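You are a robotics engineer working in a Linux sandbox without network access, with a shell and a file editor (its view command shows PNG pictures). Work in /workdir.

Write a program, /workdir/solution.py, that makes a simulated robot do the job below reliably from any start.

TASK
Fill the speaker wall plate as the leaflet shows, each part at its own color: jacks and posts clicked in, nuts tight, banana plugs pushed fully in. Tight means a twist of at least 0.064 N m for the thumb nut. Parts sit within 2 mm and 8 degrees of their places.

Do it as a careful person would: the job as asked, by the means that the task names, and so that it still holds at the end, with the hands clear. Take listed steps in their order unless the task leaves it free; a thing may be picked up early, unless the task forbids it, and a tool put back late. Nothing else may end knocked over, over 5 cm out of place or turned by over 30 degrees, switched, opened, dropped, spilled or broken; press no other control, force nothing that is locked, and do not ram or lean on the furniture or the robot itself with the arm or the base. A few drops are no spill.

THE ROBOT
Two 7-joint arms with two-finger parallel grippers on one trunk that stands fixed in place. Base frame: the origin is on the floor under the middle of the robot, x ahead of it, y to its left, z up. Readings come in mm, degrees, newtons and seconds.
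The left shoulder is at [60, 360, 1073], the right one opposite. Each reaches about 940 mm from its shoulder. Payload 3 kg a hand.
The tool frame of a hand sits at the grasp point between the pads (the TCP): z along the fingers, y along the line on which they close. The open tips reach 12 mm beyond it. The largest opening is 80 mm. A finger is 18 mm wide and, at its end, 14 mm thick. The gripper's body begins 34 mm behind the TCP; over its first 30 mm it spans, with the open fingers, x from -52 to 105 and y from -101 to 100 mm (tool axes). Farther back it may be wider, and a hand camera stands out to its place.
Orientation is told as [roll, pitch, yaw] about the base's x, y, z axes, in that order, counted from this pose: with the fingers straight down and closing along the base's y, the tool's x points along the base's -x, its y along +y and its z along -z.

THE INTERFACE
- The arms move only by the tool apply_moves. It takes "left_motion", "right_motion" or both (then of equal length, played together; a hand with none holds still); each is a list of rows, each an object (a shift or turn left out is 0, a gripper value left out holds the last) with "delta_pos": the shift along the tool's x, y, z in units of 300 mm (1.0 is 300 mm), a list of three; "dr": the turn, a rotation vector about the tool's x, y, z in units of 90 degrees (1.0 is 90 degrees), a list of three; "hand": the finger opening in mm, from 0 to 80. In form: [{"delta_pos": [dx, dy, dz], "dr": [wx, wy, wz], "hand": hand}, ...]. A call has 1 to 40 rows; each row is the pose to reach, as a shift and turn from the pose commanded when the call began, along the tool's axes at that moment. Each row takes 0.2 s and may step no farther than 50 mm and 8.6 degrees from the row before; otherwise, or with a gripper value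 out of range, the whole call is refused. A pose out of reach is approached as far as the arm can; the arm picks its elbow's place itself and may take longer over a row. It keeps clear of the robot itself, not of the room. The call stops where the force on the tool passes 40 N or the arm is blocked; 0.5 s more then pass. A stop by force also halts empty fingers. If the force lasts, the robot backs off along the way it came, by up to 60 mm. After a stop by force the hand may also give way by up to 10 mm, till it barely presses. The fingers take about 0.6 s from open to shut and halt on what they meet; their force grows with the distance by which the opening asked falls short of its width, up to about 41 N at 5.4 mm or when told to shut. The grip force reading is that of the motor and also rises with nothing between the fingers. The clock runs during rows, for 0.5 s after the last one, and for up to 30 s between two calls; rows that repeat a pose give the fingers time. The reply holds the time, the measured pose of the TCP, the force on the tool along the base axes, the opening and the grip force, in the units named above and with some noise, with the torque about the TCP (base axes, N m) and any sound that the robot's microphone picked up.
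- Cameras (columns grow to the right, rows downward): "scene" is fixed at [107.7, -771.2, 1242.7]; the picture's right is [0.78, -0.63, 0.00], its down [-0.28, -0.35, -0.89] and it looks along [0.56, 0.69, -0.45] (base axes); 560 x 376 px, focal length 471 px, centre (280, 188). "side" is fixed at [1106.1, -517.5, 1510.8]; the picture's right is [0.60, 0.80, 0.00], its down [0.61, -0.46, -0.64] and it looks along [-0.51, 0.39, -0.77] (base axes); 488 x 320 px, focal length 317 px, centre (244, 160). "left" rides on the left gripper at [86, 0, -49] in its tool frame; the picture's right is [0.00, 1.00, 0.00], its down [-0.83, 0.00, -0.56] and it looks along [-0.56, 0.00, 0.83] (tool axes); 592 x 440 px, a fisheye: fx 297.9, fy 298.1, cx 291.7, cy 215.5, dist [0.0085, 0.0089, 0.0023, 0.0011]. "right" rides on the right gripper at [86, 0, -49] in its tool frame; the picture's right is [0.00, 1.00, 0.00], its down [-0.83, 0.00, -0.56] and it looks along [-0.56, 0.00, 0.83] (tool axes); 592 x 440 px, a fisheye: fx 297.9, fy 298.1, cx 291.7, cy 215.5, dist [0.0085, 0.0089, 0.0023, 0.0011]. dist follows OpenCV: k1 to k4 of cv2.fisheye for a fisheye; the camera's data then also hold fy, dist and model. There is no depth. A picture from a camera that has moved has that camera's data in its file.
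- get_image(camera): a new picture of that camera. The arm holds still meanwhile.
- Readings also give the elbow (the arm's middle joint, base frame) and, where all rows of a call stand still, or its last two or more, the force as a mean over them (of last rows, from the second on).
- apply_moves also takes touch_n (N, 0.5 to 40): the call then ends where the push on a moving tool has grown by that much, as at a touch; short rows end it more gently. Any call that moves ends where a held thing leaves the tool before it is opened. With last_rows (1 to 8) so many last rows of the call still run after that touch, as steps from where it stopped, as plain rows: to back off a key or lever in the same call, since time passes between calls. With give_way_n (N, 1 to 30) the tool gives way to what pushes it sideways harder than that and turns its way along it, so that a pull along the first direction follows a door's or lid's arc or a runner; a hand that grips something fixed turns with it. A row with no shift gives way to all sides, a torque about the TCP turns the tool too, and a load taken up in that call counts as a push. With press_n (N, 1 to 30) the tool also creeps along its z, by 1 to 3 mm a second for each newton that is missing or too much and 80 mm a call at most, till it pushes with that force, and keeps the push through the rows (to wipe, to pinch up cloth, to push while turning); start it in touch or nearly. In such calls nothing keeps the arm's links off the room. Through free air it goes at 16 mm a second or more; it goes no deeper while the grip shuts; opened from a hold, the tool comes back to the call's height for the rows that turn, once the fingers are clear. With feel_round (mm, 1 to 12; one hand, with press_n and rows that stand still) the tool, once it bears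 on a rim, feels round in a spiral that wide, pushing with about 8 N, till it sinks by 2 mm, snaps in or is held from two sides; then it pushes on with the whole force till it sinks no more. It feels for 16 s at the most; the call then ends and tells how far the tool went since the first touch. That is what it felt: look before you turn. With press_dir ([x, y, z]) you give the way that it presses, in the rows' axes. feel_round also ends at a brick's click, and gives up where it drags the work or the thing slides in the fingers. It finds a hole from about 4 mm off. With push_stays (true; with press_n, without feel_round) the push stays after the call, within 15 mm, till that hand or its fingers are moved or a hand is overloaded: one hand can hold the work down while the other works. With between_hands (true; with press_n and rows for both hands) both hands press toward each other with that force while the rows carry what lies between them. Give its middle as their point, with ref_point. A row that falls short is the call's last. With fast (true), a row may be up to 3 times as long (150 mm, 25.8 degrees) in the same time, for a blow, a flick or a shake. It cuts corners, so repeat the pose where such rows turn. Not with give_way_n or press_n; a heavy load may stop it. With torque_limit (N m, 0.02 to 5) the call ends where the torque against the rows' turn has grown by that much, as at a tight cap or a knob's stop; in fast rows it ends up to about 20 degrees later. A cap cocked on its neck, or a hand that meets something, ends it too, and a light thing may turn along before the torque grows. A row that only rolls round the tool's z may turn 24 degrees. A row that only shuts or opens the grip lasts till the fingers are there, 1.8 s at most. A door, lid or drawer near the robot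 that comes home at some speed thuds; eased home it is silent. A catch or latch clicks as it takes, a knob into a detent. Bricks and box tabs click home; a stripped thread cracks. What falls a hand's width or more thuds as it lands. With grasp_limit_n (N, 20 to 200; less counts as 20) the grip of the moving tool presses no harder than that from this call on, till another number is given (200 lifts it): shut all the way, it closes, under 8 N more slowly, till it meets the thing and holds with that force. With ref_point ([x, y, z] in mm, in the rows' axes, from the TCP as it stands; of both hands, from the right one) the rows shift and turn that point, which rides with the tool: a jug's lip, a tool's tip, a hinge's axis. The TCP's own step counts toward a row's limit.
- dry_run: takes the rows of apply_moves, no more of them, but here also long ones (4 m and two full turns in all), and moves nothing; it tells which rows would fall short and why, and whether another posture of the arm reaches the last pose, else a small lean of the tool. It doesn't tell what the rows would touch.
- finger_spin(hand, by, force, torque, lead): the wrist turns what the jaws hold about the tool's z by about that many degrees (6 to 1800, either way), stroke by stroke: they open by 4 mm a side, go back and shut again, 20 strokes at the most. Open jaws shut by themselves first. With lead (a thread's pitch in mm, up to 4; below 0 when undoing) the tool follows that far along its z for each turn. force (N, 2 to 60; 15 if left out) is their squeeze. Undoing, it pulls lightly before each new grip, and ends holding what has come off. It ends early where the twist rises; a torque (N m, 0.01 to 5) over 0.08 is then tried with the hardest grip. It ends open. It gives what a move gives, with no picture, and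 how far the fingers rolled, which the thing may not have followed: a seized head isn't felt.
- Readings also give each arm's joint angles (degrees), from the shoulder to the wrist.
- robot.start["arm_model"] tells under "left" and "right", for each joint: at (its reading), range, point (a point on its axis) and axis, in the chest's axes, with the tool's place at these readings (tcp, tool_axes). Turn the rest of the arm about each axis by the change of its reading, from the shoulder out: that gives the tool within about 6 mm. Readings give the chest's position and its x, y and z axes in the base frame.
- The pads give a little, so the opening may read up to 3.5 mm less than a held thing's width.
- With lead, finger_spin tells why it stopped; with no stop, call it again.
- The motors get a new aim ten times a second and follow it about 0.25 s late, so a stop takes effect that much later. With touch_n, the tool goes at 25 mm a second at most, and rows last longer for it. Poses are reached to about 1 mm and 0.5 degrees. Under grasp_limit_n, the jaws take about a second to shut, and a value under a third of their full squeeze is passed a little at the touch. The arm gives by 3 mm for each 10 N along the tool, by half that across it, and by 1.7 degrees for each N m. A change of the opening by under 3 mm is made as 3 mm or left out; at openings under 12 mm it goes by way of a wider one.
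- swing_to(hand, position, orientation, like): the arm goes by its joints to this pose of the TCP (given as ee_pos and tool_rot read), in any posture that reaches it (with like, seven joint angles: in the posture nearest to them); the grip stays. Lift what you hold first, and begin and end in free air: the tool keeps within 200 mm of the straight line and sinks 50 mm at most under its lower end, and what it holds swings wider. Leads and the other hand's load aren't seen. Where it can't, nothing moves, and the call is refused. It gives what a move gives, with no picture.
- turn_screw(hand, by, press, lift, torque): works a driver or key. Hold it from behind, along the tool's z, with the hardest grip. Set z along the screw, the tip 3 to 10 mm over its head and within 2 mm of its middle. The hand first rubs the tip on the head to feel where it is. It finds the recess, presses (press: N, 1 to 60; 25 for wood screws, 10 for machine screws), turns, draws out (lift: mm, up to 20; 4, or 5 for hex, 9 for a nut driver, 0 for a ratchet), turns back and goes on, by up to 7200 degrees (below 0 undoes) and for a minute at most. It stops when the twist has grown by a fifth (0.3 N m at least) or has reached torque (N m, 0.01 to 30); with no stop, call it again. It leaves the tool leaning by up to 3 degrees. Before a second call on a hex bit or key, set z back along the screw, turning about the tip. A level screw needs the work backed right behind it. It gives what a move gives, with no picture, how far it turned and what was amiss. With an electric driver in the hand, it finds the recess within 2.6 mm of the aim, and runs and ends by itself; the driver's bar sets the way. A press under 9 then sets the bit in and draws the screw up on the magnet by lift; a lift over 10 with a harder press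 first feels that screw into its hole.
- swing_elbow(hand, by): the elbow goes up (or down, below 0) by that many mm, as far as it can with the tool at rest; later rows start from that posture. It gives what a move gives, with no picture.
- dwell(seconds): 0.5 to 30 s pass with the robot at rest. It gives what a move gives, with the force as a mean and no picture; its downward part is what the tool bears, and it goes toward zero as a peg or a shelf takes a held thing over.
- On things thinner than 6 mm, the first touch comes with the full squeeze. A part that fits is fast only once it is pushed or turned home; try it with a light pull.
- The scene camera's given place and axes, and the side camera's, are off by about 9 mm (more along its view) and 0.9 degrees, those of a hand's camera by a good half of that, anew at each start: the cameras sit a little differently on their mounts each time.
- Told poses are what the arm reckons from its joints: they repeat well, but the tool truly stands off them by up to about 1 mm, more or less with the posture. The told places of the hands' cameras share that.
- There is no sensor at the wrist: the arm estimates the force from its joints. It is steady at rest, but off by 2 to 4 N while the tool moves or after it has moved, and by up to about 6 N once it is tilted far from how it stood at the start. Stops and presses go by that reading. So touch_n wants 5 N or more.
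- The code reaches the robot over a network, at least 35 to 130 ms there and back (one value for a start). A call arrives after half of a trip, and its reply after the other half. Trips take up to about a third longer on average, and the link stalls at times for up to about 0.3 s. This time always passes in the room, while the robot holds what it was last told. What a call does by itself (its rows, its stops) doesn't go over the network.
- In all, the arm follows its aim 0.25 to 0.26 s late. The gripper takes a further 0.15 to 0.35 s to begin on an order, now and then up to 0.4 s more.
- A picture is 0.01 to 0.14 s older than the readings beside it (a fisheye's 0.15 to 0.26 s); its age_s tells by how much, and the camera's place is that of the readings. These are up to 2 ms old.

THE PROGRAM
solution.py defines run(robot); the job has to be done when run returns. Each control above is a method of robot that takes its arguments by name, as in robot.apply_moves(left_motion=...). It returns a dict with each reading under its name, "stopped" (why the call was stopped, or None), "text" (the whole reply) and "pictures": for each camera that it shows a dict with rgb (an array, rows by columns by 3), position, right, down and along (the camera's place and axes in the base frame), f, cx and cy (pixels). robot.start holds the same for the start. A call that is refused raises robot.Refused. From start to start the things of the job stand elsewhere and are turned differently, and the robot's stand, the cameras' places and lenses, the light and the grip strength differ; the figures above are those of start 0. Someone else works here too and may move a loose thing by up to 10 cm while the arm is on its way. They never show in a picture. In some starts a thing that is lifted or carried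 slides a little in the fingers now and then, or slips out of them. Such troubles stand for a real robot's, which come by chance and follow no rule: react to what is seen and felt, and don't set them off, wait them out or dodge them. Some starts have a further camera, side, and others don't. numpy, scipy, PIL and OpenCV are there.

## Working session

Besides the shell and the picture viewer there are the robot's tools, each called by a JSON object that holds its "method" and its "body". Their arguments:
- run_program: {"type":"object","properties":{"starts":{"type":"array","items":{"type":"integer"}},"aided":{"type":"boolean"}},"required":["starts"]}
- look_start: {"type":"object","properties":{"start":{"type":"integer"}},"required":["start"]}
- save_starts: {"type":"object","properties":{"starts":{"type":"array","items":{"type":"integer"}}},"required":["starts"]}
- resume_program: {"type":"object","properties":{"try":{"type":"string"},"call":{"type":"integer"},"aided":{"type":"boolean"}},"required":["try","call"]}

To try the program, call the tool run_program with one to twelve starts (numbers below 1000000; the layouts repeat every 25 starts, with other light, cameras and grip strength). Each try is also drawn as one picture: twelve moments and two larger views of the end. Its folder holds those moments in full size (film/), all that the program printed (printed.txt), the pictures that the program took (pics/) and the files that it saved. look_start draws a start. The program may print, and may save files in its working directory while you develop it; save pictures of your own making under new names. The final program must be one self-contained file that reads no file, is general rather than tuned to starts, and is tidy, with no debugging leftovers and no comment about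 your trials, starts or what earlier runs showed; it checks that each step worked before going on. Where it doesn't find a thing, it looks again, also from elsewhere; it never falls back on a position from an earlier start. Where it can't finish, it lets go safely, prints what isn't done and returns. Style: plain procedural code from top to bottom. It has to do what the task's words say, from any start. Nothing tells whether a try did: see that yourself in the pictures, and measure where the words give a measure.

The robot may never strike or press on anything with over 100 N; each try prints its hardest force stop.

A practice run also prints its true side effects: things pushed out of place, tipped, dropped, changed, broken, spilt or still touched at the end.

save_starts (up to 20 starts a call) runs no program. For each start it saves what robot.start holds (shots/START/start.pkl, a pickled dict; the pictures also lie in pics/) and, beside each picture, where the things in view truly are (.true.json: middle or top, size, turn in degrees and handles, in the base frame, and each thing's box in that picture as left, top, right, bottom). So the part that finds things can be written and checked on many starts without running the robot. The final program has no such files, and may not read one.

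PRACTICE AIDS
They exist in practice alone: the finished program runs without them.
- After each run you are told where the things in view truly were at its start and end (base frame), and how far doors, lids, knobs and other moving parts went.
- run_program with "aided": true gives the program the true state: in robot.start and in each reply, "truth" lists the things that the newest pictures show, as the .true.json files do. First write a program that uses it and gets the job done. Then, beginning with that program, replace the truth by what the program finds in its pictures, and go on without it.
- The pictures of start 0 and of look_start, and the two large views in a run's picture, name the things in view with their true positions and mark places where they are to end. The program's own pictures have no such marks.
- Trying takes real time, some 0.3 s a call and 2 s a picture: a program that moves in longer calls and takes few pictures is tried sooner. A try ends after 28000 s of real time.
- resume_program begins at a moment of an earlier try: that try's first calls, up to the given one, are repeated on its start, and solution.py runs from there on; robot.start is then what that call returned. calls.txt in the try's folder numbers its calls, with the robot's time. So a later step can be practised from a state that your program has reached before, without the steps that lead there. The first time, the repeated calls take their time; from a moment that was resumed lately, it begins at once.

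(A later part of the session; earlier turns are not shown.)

```bash
cd /workdir; cat src/50_arms.py src/55_survey.py
```

```text
# ------------------------------------------------------------------ moving the arms

CRUISE = 180  # the tool point's height over the table on its way
LOWEST_CARRY = 45  # a carried part stays this high over the table,
HEADROOM = 14  # and this far from all else
LONGEST_STRETCH = 717
WIDEST_TWIST = 175
STIFFNESS = 2.0  # N for each mm that the aim lies beyond a blocked tool


class Setback(Exception):
    """A step did not work out. The message tells what was seen or felt."""


def take_readings(job, reply):
    job.sounds += re.findall("snap|pop", reply["text"].partition("heard")[2])
    for arm in job.arms:
        if arm.name + "_ee_pos" in reply:
            arm.p = np.array(reply[arm.name + "_ee_pos"], float)
            arm.R = Rotation.from_euler("xyz", reply[arm.name + "_tool_rot"], degrees=True).as_matrix() @ DOWN
            arm.opening = reply[arm.name + "_opening"]
            arm.joints = reply[arm.name + "_joint angles"]
            arm.force = np.array(reply[arm.name + "_contact_force"], float)
            arm.torque = np.array(reply[arm.name + "_torque"], float)
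    job.reply = reply if "clock" in reply and "left_ee_pos" in reply else job.reply  #D


def call(job, control, **arguments):
    reply = getattr(job.robot, control)(**arguments)
    job.calls += 1  #D
    take_readings(job, reply)
    return reply


def middle_twist(arm):
    """The middle of the range through which the wrist can twist."""
    return -math.copysign(45, arm.shoulder[1])


def twist_of(arm, p, R):
    """How far the wrist has to twist for this pose."""
    twist = heading((R[1, 1] - R[0, 0], -R[1, 0] - R[0, 1])) - heading(p - WRIST * R[:, 2] - arm.shoulder)
    return wrap(twist - middle_twist(arm)) + middle_twist(arm)


def attitude(arm, p, R):
    """The tool's lean from the vertical, and its yaw as the wrist gets to it."""
    lean = unit(cross(-Z, R[:, 2])) * angle_between(-Z, R[:, 2])
    return lean, heading(p - WRIST * R[:, 2] - arm.shoulder) + twist_of(arm, p, R)


def oriented(yaw, lean=(0, 0, 0)):
    return turn(lean) @ turn(yaw * Z) @ DOWN


def stretch(arm, p, R):
    """How far the arm is stretched out in this pose."""
    wrist = p - WRIST * R[:, 2] - arm.shoulder
    along = wrist @ R[:, 2]
    return math.hypot(math.sqrt(max(0, wrist @ wrist - along ** 2)) - 88, along)


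def strain(arm, p, R):
    """How awkward the pose, and the way down to it, is for the arm; infinite beyond its reach."""
    longest = max(stretch(arm, p, R), stretch(arm, p + 140 * Z, R))
    twist = twist_of(arm, p, R)
    wound = abs(twist - middle_twist(arm))
    if longest > LONGEST_STRETCH or wound > WIDEST_TWIST:
        return math.inf
    return (0.12 * max(0, longest - 680) + 2 * max(0, longest - 708)
            + 0.015 * abs(twist) + 0.05 * max(0, wound - 125) + 0.5 * max(0, wound - 148))


def glide(arm, start, end, step=45.0):
    """Poses from start to end, turning the way round that the wrist can."""
    (lean, yaw), (last_lean, last_yaw) = attitude(arm, *start), attitude(arm, *end)
    count = math.ceil(max(norm(end[0] - start[0]) / step, (norm(last_lean - lean) + abs(last_yaw - yaw)) / 8, 0.1))
    return [(start[0] + (end[0] - start[0]) * t, oriented(yaw + (last_yaw - yaw) * t, lean + (last_lean - lean) * t))
            for t in np.arange(1, count + 1) / count]


def rows_for(arm, path, opening=None):
    p0, R0 = arm.aim
    rows, last = [], np.zeros(3)
    for p, R in path:
        spin = turn_of(R0.T @ R)
        last = spin * (1 - 360 / norm(spin)) if norm(spin - last) > 180 else spin
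        rows.append({"delta_pos": ((p - p0) @ R0 / 300).tolist(), "dr": (last / 90).tolist()})
        if opening is not None:
            rows[-1]["hand"] = float(np.clip(opening, 0, 80))
    return rows


def play(job, arm, path, opening=None, **limits):
    """Sends the tool through the poses. Tells whether it was stopped on the way."""
    for first in range(0, len(path), 30):
        piece = path[first:first + 30]
        reply = call(job, "apply_moves", **{arm.name + "_motion": rows_for(arm, piece, opening)}, **limits)
        note_move(job, arm, piece, opening, limits)  #D
        arm.parked = False
        if reply["stopped"] or "press_n" in limits or "out of reach" in reply["text"]:
            nearest = min([arm.aim, *piece], key=lambda pose: norm(pose[0] - arm.p))[1]
            arm.aim = arm.p, nearest if turn_between(nearest, arm.R) < 1.2 else arm.R
            return True
        arm.aim = piece[-1]
    return False


def fly(job, arm, corners, opening=None, step=45.0):
    """Moves the tool through free air by way of the corners, and checks that it arrives."""
    path = []
    for start, end in zip([arm.aim, *corners], corners):
        if norm(end[0] - start[0]) > 0.5 or turn_between(end[1], start[1]) > 0.5 or end is corners[-1]:
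            path += glide(arm, start, end, step) + [end]
    stopped = play(job, arm, path, opening)
    p, R = arm.aim
    off, askew = arm.p - p, turn_of(arm.R @ R.T)
    arrived = not stopped and norm(off) < 5 and norm(askew) < 2.5
    trust = 0.5 if arrived else 1
    arm.aim = p + trust * off, turn(trust * askew) @ R
    if not arrived:
        check_hold(job, arm)
        raise Setback(f"the {arm.name} arm did not get to {np.round(corners[-1][0])}")


def obstacles(job):
    return [job.kit, *job.bulky, *job.fitted, *job.loose]


def passes(job, arm, p, R):
    """Whether the hand and the part in it are well clear of everything in this pose."""
    part = carried(arm.held, p, R)
    points = part.skin[::5] @ part.R.T + part.p
    return (points[:, 2].min() > job.kit.p[2] + LOWEST_CARRY
            and all(distance_to(thing, points).min() > HEADROOM for thing in obstacles(job))
            and clearance(p, R, arm.opening, obstacles(job), job.kit.p[2] + LOWEST_CARRY) > HEADROOM)


def route(job, arm, p, R):
    """The corners of a way to the pose that leads over everything and keeps in front of the leaflet.

    A part is carried no higher than it has to be.
    """
    def raised(point):
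        return point + max(0, job.kit.p[2] + height - point[2]) * Z

    def in_front(point):
        return raised(point) - max(0, (point - job.kit.p) @ job.kit.R[:, 0] - 120) * job.kit.R[:, 0]

    p0, R0 = arm.aim
    if norm(level(p - p0)) < 25 and turn_between(R, R0) < 30:
        return [(p, R)]
    for height in range(70 if arm.held else CRUISE, CRUISE + 1, 10):
        way = [(raised(p0), R0), (in_front(p0), R0), (in_front(p), R), (raised(p), R)]
        if height == CRUISE or all(passes(job, arm, *pose) for start, end in zip(way, way[1:])
                                   for pose in glide(arm, start, end, 15)):
            return way + [(p, R)]


def travel(job, arm, p, R, opening=None):
    fly(job, arm, route(job, arm, p, R), opening, step=25 if arm.held else 45)


def can_play(job, arm, path):
    reply = job.robot.dry_run(**{arm.name + "_motion": rows_for(arm, path)})
    job.calls += 1  #D
    if "would fall short" in reply["text"]: note(job, "dry", reply["text"][:300], np.round(arm.joints))  #D
    return "would fall short" not in reply["text"]


def can_travel(job, arm, p, R):
    """Whether the arm gets to the pose, once the other one is out of its way."""
    park(job, other(job, arm))
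    corners = route(job, arm, p, R)
    return can_play(job, arm, [pose for start, end in zip([arm.aim, *corners], corners)
                               for pose in glide(arm, start, end, 200)[::-4][::-1]])


def home_in(job, arm, p, R):
    """Brings the tool to a pose close by, and corrects what the joints' friction leaves."""
    for higher in (1.5, 1, 0.5, 0):
        fly(job, arm, [(p + higher * Z, R)], step=20)
        if norm(level(arm.p - p)) < 0.4:
            break


def shift(job, arm, offset, step=20.0, opening=None, **limits):
    """Moves the tool by an offset. Tells whether it was stopped."""
    p, R = arm.aim
    return play(job, arm, glide(arm, arm.aim, (p + offset, R), step), opening, **limits)


def touch_down(job, arm, bottom, expected=-math.inf, force=6):
    """Lowers the tool till it touches, or to the height bottom. Tells whether it touched.

    The force reading jumps at times, so a touch above the expected height has to be felt twice.
    """
    last = math.inf
    for _ in range(4):
        if not shift(job, arm, (bottom - arm.aim[0][2]) * Z, 1.5, touch_n=force):
            return False
        if arm.p[2] < expected or last - arm.p[2] < 0.8:
            break
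        last = arm.p[2]
    return True


def grip(job, arm, opening, force=200):
    play(job, arm, [arm.aim], opening, grasp_limit_n=force)


def giving(arm, p, R, depth):
    """The aim that makes a tool which is blocked at p, R push straight down, depth times the arm's stiffness."""
    outward = unit(level(p - arm.shoulder))
    return p - depth * (Z + 0.3 * outward), turn(0.05 * depth * cross(Z, outward)) @ R


def push(job, arm, way, force):
    """Pushes straight down with this force on something that may yield by way, then lets up."""
    p, R = arm.aim
    full = force / STIFFNESS
    path = [giving(arm, p - max(0, depth - full) * Z, R, min(depth, full))
            for depth in np.arange(1.5, way + full + 1.5, 1.5)]
    if not play(job, arm, path + path[-1:], touch_n=force + 4):
        play(job, arm, glide(arm, arm.aim, (arm.p, R), 5))


def park(job, arm):
    if not arm.parked:
        side = np.sign(arm.shoulder[1])
        travel(job, arm, np.array([380, 490 * side, job.kit.p[2] + 260]), oriented(0))
        arm.parked = True


def straighten(job, arm):
    """Swings the arm back into its plain posture if its elbow has wandered off to one side."""
    if abs(arm.joints[2]) > (30 if arm.parked else 50):
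        park(job, arm)
        outward = abs(heading(arm.p - arm.shoulder))
        with contextlib.suppress(job.robot.Refused):
            call(job, "swing_to", hand=arm.name, position=arm.p.tolist(), orientation=[0, 0, 0],
                 like=[-outward, -25, 0, 150, 0, 55, -outward])
        note(job, "swung", arm.name, np.round(arm.joints), np.round(arm.p))  #D
        arm.aim = arm.p, arm.R


def other(job, arm):
    return next(each for each in job.arms if each is not arm)


def check_hold(job, arm):
    """Notices a part that has slipped out of the fingers, or has got into another hold between them."""
    held = arm.held
    if held and abs(arm.opening - held.width) > 3:
        call(job, "dwell", seconds=1.0)
        if arm.opening < 3:
            arm.held, job.stale = None, True
            job.loose.append(carried(held, arm.p, arm.R))
            raise Setback(f"the {held.kind} is no longer between the fingers")
        held.width = arm.opening
        if held.then != "move":
            held.then = "move"
            raise Setback(f"the {held.kind} has shifted between the fingers")


# ------------------------------------------------------------------ looking over the bench

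# Places for the tool, in the kit's frame: x, y, height and the wrist's twist.
PLATE_STATIONS = [(0, 0, 190, 0), (10, 0, 170, 70), (10, 0, 170, -70), (25, 0, 125, 0)]
BENCH_STATIONS = {
    "right": [(-130, -20, 150, 0), (-130, -190, 150, 0), (-130, -350, 150, 0), (-10, -350, 150, 0),
              (-10, -190, 150, 0), (100, -190, 160, -30), (100, -340, 160, 20), (110, -20, 160, -20)],
    "left": [(-130, 140, 150, 0), (-130, 300, 150, 0), (-20, 310, 150, 0), (-10, 170, 150, 0),
             (100, 130, 160, 30), (110, 300, 160, 0), (115, 230, 190, 40)],
}
BENCH = np.array([[-300, -435], [290, 400]])


def hand_body(arm):
    return body(hand_shape(arm.opening), arm.p, arm.R)


def look(job, arm):
    picture = call(job, "get_image", camera=arm.name)["pictures"][arm.name]
    view = tint(view_of(picture, arm.correction), arm.light)
    view.arm, view.screens = arm, [hand_body(each) for each in job.arms if each is arm or not each.parked]
    note_view(job, arm, picture, view)  #D
    return view


def visit(job, arm, station, opening=0):
    """Takes the arm as near to a station as it gets without strain."""
    p = job.kit.p + job.kit.R @ station[:3]
    R = oriented(heading(p - arm.shoulder) + station[3])
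    while stretch(arm, p, R) > 695:
        p = p - 5 * unit(level(p - arm.shoulder))
    park(job, other(job, arm))
    straighten(job, arm)
    fly(job, arm, [(p, R)] if arm.aim[0][2] > job.kit.p[2] + 115 else route(job, arm, p, R), opening)


def find_plate(job):
    """Finds the plate roughly: in the first pictures, else with the hands' cameras from other places."""
    patterns = {yaw: plate_pattern(yaw, 3) for yaw in range(-24, 25, 6)}
    views = [view_of(picture) for picture in job.robot.start["pictures"].values()]
    left, right = job.arms
    for arm, x, y in ((right, 450, -250), (left, 450, 250), (right, 600, -150), (left, 600, 150), (None, 0, 0)):
        score, p, yaw = max((match_plate(view, 600 * X, 450, range(680, 801, 12), patterns, 3) for view in views),
                            key=lambda match: match[0])
        note(job, "plate", score, p, yaw)  #D
        if score > 0.55:
            job.kit = body(KIT_BULK, p, turn(yaw * Z))
            return
        if arm:
            fly(job, arm, [(np.array([x, y, 1080.0]), oriented(0))], 0)
            views = [look(job, arm)]
    raise Setback("the plate is not to be seen")


def sight_plate(job, view):
    """The pose of the plate's marks in a close view, or None."""
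    yaw = heading(job.kit.R[:, 0])
    patterns = {yaw + off: plate_pattern(yaw + off, 1.5) for off in (-4, 0, 4)}
    score, p, yaw = match_plate(view, job.kit.p, 75 if job.table is None else 24,
                                job.kit.p[2] + np.arange(-42, 43, 6) * (1 if job.table is None else 0.3), patterns, 1.5)
    if score < 0.4:
        return None
    marks = fit_marks(view, body([], p, turn(yaw * Z)), screens=job.fitted)
    note(job, "sight", score, marks.match, marks.p)  #D
    return marks if marks.match > 0.55 else None


def feel_table(job, arm):
    """The table's height, from a touch on the plate between two of its holes."""
    p = job.kit.p + job.kit.R @ [0, -52, PLATE_TOP + TIP]
    travel(job, arm, p + 16 * Z, job.kit.R @ DOWN, 0)
    if not touch_down(job, arm, p[2] - 14):
        raise Setback("the fingers did not meet the plate")
    height = arm.p[2] - TIP - PLATE_TOP
    shift(job, arm, 30 * Z)
    return height


def read_colours(views, kit):
    """Which colour goes into which hole, by the marks printed beside the holes."""
    def shade(points):
        points = kit.p + (points + PLATE_TOP * Z) @ kit.R.T
        rgb = [sample(view.rgb, project(view, points[None]))[0][in_sight(view, points)] / view.arm.light[:3]
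               for view in views]
        return chroma(np.vstack(rgb)).mean(0)

    ring = 13.1 * np.array([turn(angle * Z) @ X for angle in range(0, 360, 10)])
    redness = [shade(ring + [x, y, 0]) @ [1, -0.5, -0.5] for x, y in POST_HOLES]
    shades = [shade(np.array([[x + dx, y + dy, 0] for dx in (-4, 0, 4) for dy in (-16, 16)])) for x, y in JACK_HOLES]
    hues = {GREEN: [-1, 1.6, -0.6], PURPLE: [0.4, -1.5, 1.1], BLUE: [-1.4, 0, 1.4]}
    jacks = max(itertools.permutations(hues), key=lambda order: sum(s @ hues[c] for s, c in zip(shades, order)))
    return jacks, [RED if red > np.median(redness) else BLACK for red in redness]


def measure_plate(job):
    """Looks at the plate from all sides with both hands, to place it and to correct their cameras."""
    sightings = []
    for arm in job.arms[::-1]:
        for station in PLATE_STATIONS:
            if station is PLATE_STATIONS[-1] and job.table is None and sightings:
                job.table = feel_table(job, arm)
            visit(job, arm, station)
            view = look(job, arm)
            marks = sight_plate(job, view)
            if marks:
                sightings.append((arm.name, view, marks))
                job.kit, corrections = calibrate(sightings, job.table)
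        views = [corrected(view, corrections[name]) for name, view, _ in sightings if name == arm.name]
        if len(views) < 2 or job.table is None:
            raise Setback(f"the {arm.name} camera did not make out the plate")
        arm.light = np.median([balance(view, job.kit) for view in views], 0)
    for arm in job.arms:
        arm.correction = corrections[arm.name]
        note(job, "calibrated", arm.name, job.kit.p, heading(job.kit.R[:, 0]), arm.correction, arm.light)  #D
    return [tint(corrected(view, view.arm.correction), view.arm.light) for _, view, _ in sightings]


def scenery(job, without=None, near=None):
    """Everything on the table, or of the parts only those near a place."""
    parts = [part for part in job.fitted + job.loose
             if part is not without and (near is None or norm(part.p - near) < 110)]
    return [body(FIXTURES + MARKS + OPENINGS + RACK_HOLES + RACK_TOPS, job.kit.p, job.kit.R), *job.bulky, *parts]


def wanted(job):
    return sorted({(goal.kind, goal.colour) for goal in job.goals})


def survey(job, views=()):
    """Looks over the whole bench, each time from other places, and lists the loose parts anew."""
    views = list(views)
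    aside = job.chance.uniform(-1, 1, 4) * [20, 45, 10, 35] - [20, 0, 0, 0] if job.surveys else np.zeros(4)
    for arm in job.arms:
        for station in BENCH_STATIONS[arm.name] + ([] if views[:1] and not job.surveys else PLATE_STATIONS[1:2]):
            visit(job, arm, station + aside)
            views.append(look(job, arm))
    job.edges, job.bulky = surroundings(views, job.kit)
    wider = 100 if job.surveys else 0
    low, high = np.maximum(job.edges[0] - 5, BENCH[0] - wider), np.minimum(job.edges[1] + 5, BENCH[1])
    job.loose = []
    job.loose = detect(views, job.kit, scenery(job), low, high, wanted(job))
    job.surveys, job.stale = job.surveys + 1, False
    note_parts(job, "survey", job.loose)  #D


def find_again(job, part, views):
    """The part as close views show it. If it is not where it was, the list of loose parts is put right."""
    middle = ((middle_of(part) - job.kit.p) @ job.kit.R)[:2]
    job.loose = [each for each in job.loose if each is not part]
    for half, kinds in ((16, [(part.kind, part.colour)]), (125, wanted(job))):
        found = [each for each in detect(views, job.kit, scenery(job, near=part.p), middle - half, middle + half, kinds)
                 if each.share + each.match > 0.65
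                 and all(distance_to(known, middle_of(each)[None])[0] > 4 for known in job.loose + job.fitted)]
        note_parts(job, "again", found)  #D
        job.loose += found
        if found and half < 20:
            return found[0]
    raise Setback(f"the {part.kind} is not where it was")
```

```bash
cd /workdir; cat src/60_plan.py src/70_handle.py
```

```text
# ------------------------------------------------------------------ planning grasps

STEEPEST_FIT = 21  # how far the tool may lean while it puts a part in
DETOUR = 32  # the cost of laying a part down on the way, in the scale on which holds are compared


def pad_reach(R, direction):
    """How far the pads of a tool so turned reach beyond the tool point in this direction."""
    x, _, z = direction @ R
    return PAD * abs(x) + max(TIP * z, -6.5 * z)


def skew_of(part, R):
    """How far the tool's closing line is from being square to the part."""
    closing = np.abs(R[:, 1] @ part.R)
    return math.degrees(math.acos(min(1, max(closing[:2]) if part.kind == "jack" else norm(closing[:2]))))


def tool_turns(job, part):
    """The ways to turn the tool over a part, each with its skew."""
    axis = part.R[:, 2]
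    standing = abs(axis[2]) > 0.9
    facing = heading(part.R[:, 0] if standing and (part.kind == "jack" or axis[2] ** 2 > 0.99) else axis)
    rolls = (0, -10, 10) if standing and part.kind != "jack" and not is_racked(job.kit, part) else (0,)
    for swing, lean, roll in itertools.product(range(0, 360, 15 if standing else 10), range(-40, 41, 8), rolls):
        R = turn((facing + swing) * Z) @ turn(lean * Y) @ turn(roll * X) @ DOWN
        yield R, skew_of(part, R)


def lowest(R, floor):
    """How low the tool point may be over the floor."""
    return floor + 2.2 + pad_reach(R, -Z) + 29 * abs(R[2, 1])


def square_holds(job, part, floor):
    """Holds across the part's axis: the style, how ill it suits the part, and the tool's pose.

    By the "top", the part can be put in or stood up. By the "foot", it can be handed over.
    """
    kind, axis = KINDS[part.kind], part.R[:, 2]
    for R, across in tool_turns(job, part):
        slant = angle_between(-R[:, 2], axis)
        if slant < 45 and across < (6 if part.kind == "jack" else 18):
            style, p = "top", part.p + axis * (kind.neck + pad_reach(R, -axis))
        elif slant > 78 and across < 7 and R[:, 0] @ axis < 0.1:
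            style, p = "foot", part.p + axis * (kind.waist - pad_reach(R, axis))
        else:
            continue
        yield style, across, p + max(0, lowest(R, floor) - p[2]) * Z, R


def rough_hold(part, floor, R, across, aside, higher):
    """A hold in which a part can only be laid down elsewhere."""
    p = level(middle_of(part) + aside * unit(level(R[:, 0]))) + (lowest(R, floor) + higher) * Z
    return "anyhow", min(across, 90 - across) + abs(aside) + higher, p, R


def rough_holds(job, part, floor):
    heights = (0, 5, 9.8) if part.kind == "jack" else (0,)
    for R, across in tool_turns(job, part) if abs(part.R[2, 2]) < 0.9 else ():
        for aside, higher in itertools.product((0, -3.5, 3.5, -7, 7, -12, 12), heights):
            yield rough_hold(part, floor, R, across, aside, higher)


def odd_holds(job, part, floor):
    """Rough holds drawn at random, for a part so hemmed in that the others find no room."""
    for yaw, lean, roll, aside, higher in job.chance.uniform([0, -45, -15, -22, 0], [360, 45, 15, 22, 9], (9000, 5)):
        R = turn(yaw * Z) @ turn(lean * Y) @ turn(roll * X) @ DOWN
        yield rough_hold(part, floor, R, skew_of(part, R), aside, higher)


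def between_pads(part, p, R):
    """The tool point that centres the fingers on the part, its width there, and the width to pass over."""
    x, y, z = ((part.skin @ part.R.T + part.p - p) @ R).T
    gripped = (np.abs(x) < PAD - 0.5) & (z < TIP - 2)
    if gripped.sum() < 12:
        return None
    middle = (y[gripped].max() + y[gripped].min()) / 2
    passed = (np.abs(x) < PAD + 1.5) & (z < TIP + 0.9)
    return p + middle * R[:, 1], np.ptp(y[gripped]), 2 * np.abs(y[passed] - middle).max()


def placings(arm, held, p, R, yaws):
    """The tool's poses that bring the held part to p, R or turned by one of the yaws; the easiest first."""
    options = []
    for yaw in yaws:
        tool = turn(yaw * Z) @ R @ held.R.T
        options.append(Record(p=p - tool @ held.p, R=tool, yaw=yaw, cost=strain(arm, p - tool @ held.p, tool)))
    return sorted((option for option in options if option.cost < math.inf), key=lambda option: option.cost)


def seatings(job, arm, held, seat):
    return placings(arm, held, seat, job.kit.R, (0, 180) if held.kind == "jack" else range(0, 360, 20))


def seat_of(kit, goal):
    return kit.p + kit.R @ [*goal.hole, PLATE_TOP + KINDS[goal.kind].seat]


def open_goals(job, part):
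    return [goal for goal in job.goals if (goal.kind, goal.colour) == (part.kind, part.colour)]


def fitting_cost(job, arm, held):
    """How hard it is for the arm to put the part, held so, into one of its holes."""
    return min((option.cost for goal in open_goals(job, held)
                for option in seatings(job, arm, held, seat_of(job.kit, goal))[:1]), default=math.inf)


def in_hand(part, p, R, wide=False):
    """The part's pose in the tool's frame once the pads have squared it. A wide jack is held across its long side."""
    held = relative(part, p, R)
    axis = unit(held.R[:, 2] * [1, 0, 1])
    return placed(held, held.p * [1, 0, 1], axes_from(Y if wide else cross(Y, axis), axis))


def sequel(job, arm, part, style, p, R, known):
    """What can follow on this hold: "fit", "hand over" or "move", and how much work that is."""
    kind = KINDS[part.kind]
    if style == "top":
        wide = part.kind == "jack" and abs(R[:, 1] @ part.R[:, 0]) > 0.7
        held = in_hand(part, p, R, wide)
        slant = angle_between(-Z, held.R[:, 2])
        key = arm.name, wide, round(held.R[0, 2], 1)
        if key not in known:
            known[key] = fitting_cost(job, arm, held) if slant < STEEPEST_FIT else math.inf
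        if known[key] < math.inf:
            return "fit", known[key] + 0.45 * slant + wide
        if 0 not in kind.tilts:
            return "move", math.inf
        if held.R[0, 2] > -0.5:  # it can be stood up without the hand's camera meeting the table
            return "move", 25 + 0.1 * slant
    if style == "foot":
        taker = other(job, arm)
        if taker.name not in known:
            known[taker.name] = fitting_cost(job, taker, placed(part, (kind.neck + TIP) * Z, DOWN))
        if known[taker.name] < math.inf:
            return "hand over", 10 + known[taker.name]
    return "move", DETOUR


def options_for(job, part, arms, holds):
    """The holds on a part that the arms can reach, each with its cost if nothing is in the way."""
    under = ground(job.kit, middle_of(part))
    on_kit = part.p[2] - overhang(part.solids, part.R[2]) > job.kit.p[2] + under - 3
    known = {}
    for style, skew, p, R in holds(job, part, job.kit.p[2] + under * on_kit):
        for arm in arms:
            cost = strain(arm, p, R)
            if cost < math.inf:
                then, work = sequel(job, arm, part, style, p, R, known)
                cost += work + 0.5 * skew + 0.1 * angle_between(-Z, R[:, 2]) + job.doubt * job.chance.random()
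                cost += 200 * max(0, 0.8 - part.share - part.match) + 0.01 * turn_between(R, arm.R)
                yield Record(arm=arm, part=part, style=style, then=then, p=p, R=R, cost=cost, opening=None)


def with_room(job, option, least):
    """The option with the opening that suits the room around the part, and the cost of a tight fit; or None."""
    centred = between_pads(option.part, option.p, option.R)
    if not centred or centred[2] > 70:
        return None
    p, width, passed = centred
    things = [job.kit] + [part for part in job.fitted + job.loose if part is not option.part]
    fits = []
    for margin, cost in ((2, 6), (3.5, 2), (6, 0)):
        room = clearance(p, option.R, passed + 2 * margin, things, job.kit.p[2])
        if room < least:
            break
        fits.append((cost + 2.5 * max(0, 2.5 - room) + 6 * max(0, -room), passed + 2 * margin))
    if not fits:
        return None
    cost, opening = min(fits)
    room = min(clearance(p + higher * Z, option.R, opening, job.bulky, 0) for higher in (0, 50, 140))
    if room < -14:
        return None
    cost += option.cost + 0.5 * max(0, 8 - room) + 4 * max(0, -room)
    if option.style == "anyhow":
        cost += 15 * np.clip(passed - width - 0.7, 0, 5)  # the pads meet the part with their rims
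    cost += 12 * sum(norm(p - tried.p) < 3 and turn_between(option.R, tried.R) < 15 for tried in job.failures)
    return Record(**{**vars(option), "p": p, "width": width, "opening": opening, "cost": cost, "room": room})


def ranked_options(job, parts, arms):
    """The ways in which one of the arms has room to take one of the parts, the easiest first."""
    queue, numbers = [], itertools.count()
    for holds, dearest, least_room in ((square_holds, DETOUR, 0), (rough_holds, 2 * DETOUR, 0), (odd_holds, math.inf, -7)):
        queue += [(option.cost, next(numbers), option) for part in parts
                  for option in options_for(job, part, arms, holds)]
        heapq.heapify(queue)
        while queue and queue[0][0] < dearest:
            option = heapq.heappop(queue)[2]
            if option.opening:
                yield option
            elif option := with_room(job, option, least_room):
                heapq.heappush(queue, (option.cost, next(numbers), option))


def first_in_reach(job, options):
    """The first of the options whose pose its arm gets to, or None. Skips the like of those that it doesn't."""
    refused = []
    for option in options:
        if all(option.arm is not each.arm or turn_between(option.R, each.R) > 12 or norm(option.p - each.p) > 8
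               for each in refused):
            if can_travel(job, option.arm, option.p, option.R):
                return option
            refused.append(option)
        if len(refused) > 60:
            break
    return None


def free_spots(job):
    """Places on the bare table in front of the kit that both arms reach; the roomiest first."""
    grid = level_grid(job.kit.p + job.kit.R @ [-140, 30, 0], 60, 240, 12, job.kit.R).reshape(-1, 3)
    local = (grid - job.kit.p) @ job.kit.R
    room = np.min([distance_to(thing, grid + 5 * Z) for thing in scenery(job)]
                  + [local[:, 0] - job.edges[0][0] - 10], 0)
    reach = np.array([max(stretch(arm, point, DOWN) for arm in job.arms) for point in grid])
    merit = np.minimum(room, 60) - 0.5 * np.maximum(reach - 670, 0) - 0.01 * reach
    return grid[np.argsort(-merit - job.doubt * job.chance.random(len(grid)))]


# ------------------------------------------------------------------ taking parts up and laying them down

def lift(job, arm, height, opening=None):
    fly(job, arm, [(arm.aim[0] + height * Z, arm.aim[1])], opening, step=15)


def reach_for(job, arm, p, step=4.0):
    """Moves the open fingers around a part. They stop at a touch, and then go back."""
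    start = arm.aim
    if shift(job, arm, p - start[0], step, touch_n=8) and norm(arm.p - p) > 1.5:
        short = norm(arm.p - p)
        fly(job, arm, [start])
        raise Setback(f"the {arm.name} hand met something {short:.0f} mm before its aim")


def close_on(job, arm, part, style, width, then):
    """Shuts the fingers, first gently, and checks that they hold something of this width."""
    opened = arm.opening
    grip(job, arm, 0, 20)
    found = arm.opening
    if found < 5 or abs(found - width) > (8 if style == "anyhow" else 3.3):
        grip(job, arm, opened)
        raise Setback(f"the fingers closed to {found:.0f} mm on a {part.kind} of {width:.0f} mm")
    if style == "anyhow":
        arm.held = relative(part, arm.p, arm.R)
    else:
        grip(job, arm, 0)
        arm.held = in_hand(part, arm.p, arm.R, part.kind == "jack" and found > (18.8 if style == "top" else 15.4))
    vars(arm.held).update(style=style, width=arm.opening, then=then, lay=arm.R @ arm.held.R)


def let_go(job, arm):
    grip(job, arm, arm.opening + 8)
    arm.held = None


def take(job, parts):
    """Picks up whichever of the parts is easiest to get at, after a close look at it."""
    option = first_in_reach(job, ranked_options(job, parts, job.arms))
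    note_option(job, option)  #D
    if not option:
        job.stale = True
        raise Setback(f"there is no way to take hold of the {parts[0].kind}")
    arm, views = option.arm, []
    for height in (135, 65):
        travel(job, arm, option.p + height * Z, option.R, option.opening)
        views.append(look(job, arm))
    part = find_again(job, option.part, views)
    option = first_in_reach(job, ranked_options(job, [part], [arm]))
    note_option(job, option)  #D
    if not option:
        raise Setback(f"the {arm.name} hand finds no hold on the {part.kind}")
    travel(job, arm, option.p + 30 * Z, option.R, option.opening)
    job.failures.append(option)
    reach_for(job, arm, option.p)
    close_on(job, arm, part, option.style, option.width, option.then)
    job.failures.pop()
    job.loose = [each for each in job.loose if each is not part]
    lift(job, arm, 45)
    check_hold(job, arm)


def sight_held(job, holder, view):
    """Corrects the held part's pose in the fingers by a view of it."""
    check_hold(job, holder)
    sideways = 0.4 if view.arm is holder else 0.8
    part = carried(holder.held, holder.p, holder.R)
    fits = [settle(placed(part, part.p + slide * holder.R[:, 2], part.R), [view], (0.4, sideways, 0.6, 0.2, 1.3, 0.2),
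                   (6, 4, 3, 2, 1.5), frame=holder.R) for slide in (0, 2.5, 5)]
    seen = max(fits, key=lambda fit: fit.match - np.abs((fit.p - part.p) @ holder.R) @ [0.06, 0, 0.02])
    note(job, "fits", [(round(fit.match, 2), np.round((fit.p - part.p) @ holder.R, 1)) for fit in fits])  #D
    note_held(job, holder, view, seen)  #D
    holder.held = relative(seen, holder.p, holder.R)


def hand_over(job, giver):
    """Shows the held part's top to the other hand, which takes it from there."""
    taker, kind = other(job, giver), KINDS[giver.held.kind]
    slant = angle_between(-Z, giver.held.R[:, 2])
    side, rise = np.sign(taker.shoulder[1]) * Y, math.radians(90 - slant / 2)
    up = side * math.cos(rise) + Z * math.sin(rise)
    tallest = max([job.kit.p[2] + 55] + [part.p[2] + overhang(part.solids, -Z) for part in job.fitted])
    place = np.array([max(job.kit.p[0] - 130, 400), 0, tallest + 40 + 0.7 * max(0, slant - 90)])
    park(job, taker)
    straighten(job, taker)
    travel(job, giver, place, axes_from(-up, up * [1, 1, -1]))
    part = carried(giver.held, giver.p, giver.R)
    width = 2 * max(solid.half[1] for solid in part.solids if solid.centre[2] + solid.half[2] > kind.neck)
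    roomy_place = np.array([max(place[0], 540), 130 * side[1], job.kit.p[2] + 200])  # for the wrist to lean over
    travel(job, taker, roomy_place, oriented(0), width + 14)
    fly(job, taker, [(p, axes_from(-X, -up)) for p in (roomy_place, part.p + (kind.neck + TIP + 55) * up)])
    sight_held(job, giver, look(job, taker))
    part = carried(giver.held, giver.p, giver.R)
    up = part.R[:, 2]
    p, R = part.p + (kind.neck + TIP) * up, axes_from(-X, -up)
    fly(job, taker, [(p + 20 * up, R)])
    try:
        reach_for(job, taker, p, 3)
        close_on(job, taker, part, "top", width, "fit")
    except Setback:
        fly(job, taker, [(p + 55 * up, R)])
        raise
    let_go(job, giver)
    fly(job, giver, [(giver.aim[0] - 55 * giver.aim[1][:, 2], giver.aim[1])], step=20)
    park(job, giver)
    check_hold(job, taker)
    note(job, "handed", np.round(taker.joints))  #D


def resting_places(job, held):
    """Where and how the held part can be left: its origin, its axes and the yaws to choose from."""
    if held.style == "top" and 0 not in KINDS[held.kind].tilts:
        return [(p, EYE, range(0, 360, 20)) for p in rack_places(job.kit, held.kind)
                if all(norm(part.p - p) > 25 for part in job.loose)]
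    ways = [(EYE, range(0, 360, 20))] if held.style == "top" else []
    if abs(held.lay[2, 2]) < 0.9:
        ways.append((held.lay, np.arange(-30, 31, 15) - heading(held.lay[:, 2])))
    spots = free_spots(job)[:60]
    return [(spot + overhang(held.solids, R[2]) * Z, R, yaws)
            for R, yaws in ways + [(held.lay, range(0, 360, 20))] for spot in spots]


def set_down(job, arm):
    """Leaves the held part where there is room to take it up in a better way."""
    held = arm.held
    options = (option for p, R, yaws in resting_places(job, held) for option in placings(arm, held, p, R, yaws)[:3]
               if clearance(option.p + 2 * Z, option.R, arm.opening + 8, obstacles(job), job.kit.p[2]) > 0
               and can_travel(job, arm, option.p, option.R))
    option = next(options, None)
    if not option:
        straighten(job, arm)
        raise Setback(f"there is no room to set the {held.kind} down")
    travel(job, arm, option.p + 25 * Z, option.R)
    check_hold(job, arm)
    if held.style == "top" and 0 not in KINDS[held.kind].tilts:
        if lower_into(job, arm, option.p + option.R @ held.p, option.R @ held.R, 19, 10) > 10:
            raise Setback(f"the {held.kind} does not go into its rack")
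    else:
        touch_down(job, arm, option.p[2] - 7, option.p[2] + 3)
    part = carried(held, arm.p, arm.R)
    part.share = part.match = 1
    let_go(job, arm)
    job.loose.append(part)
    lift(job, arm, 45)
```

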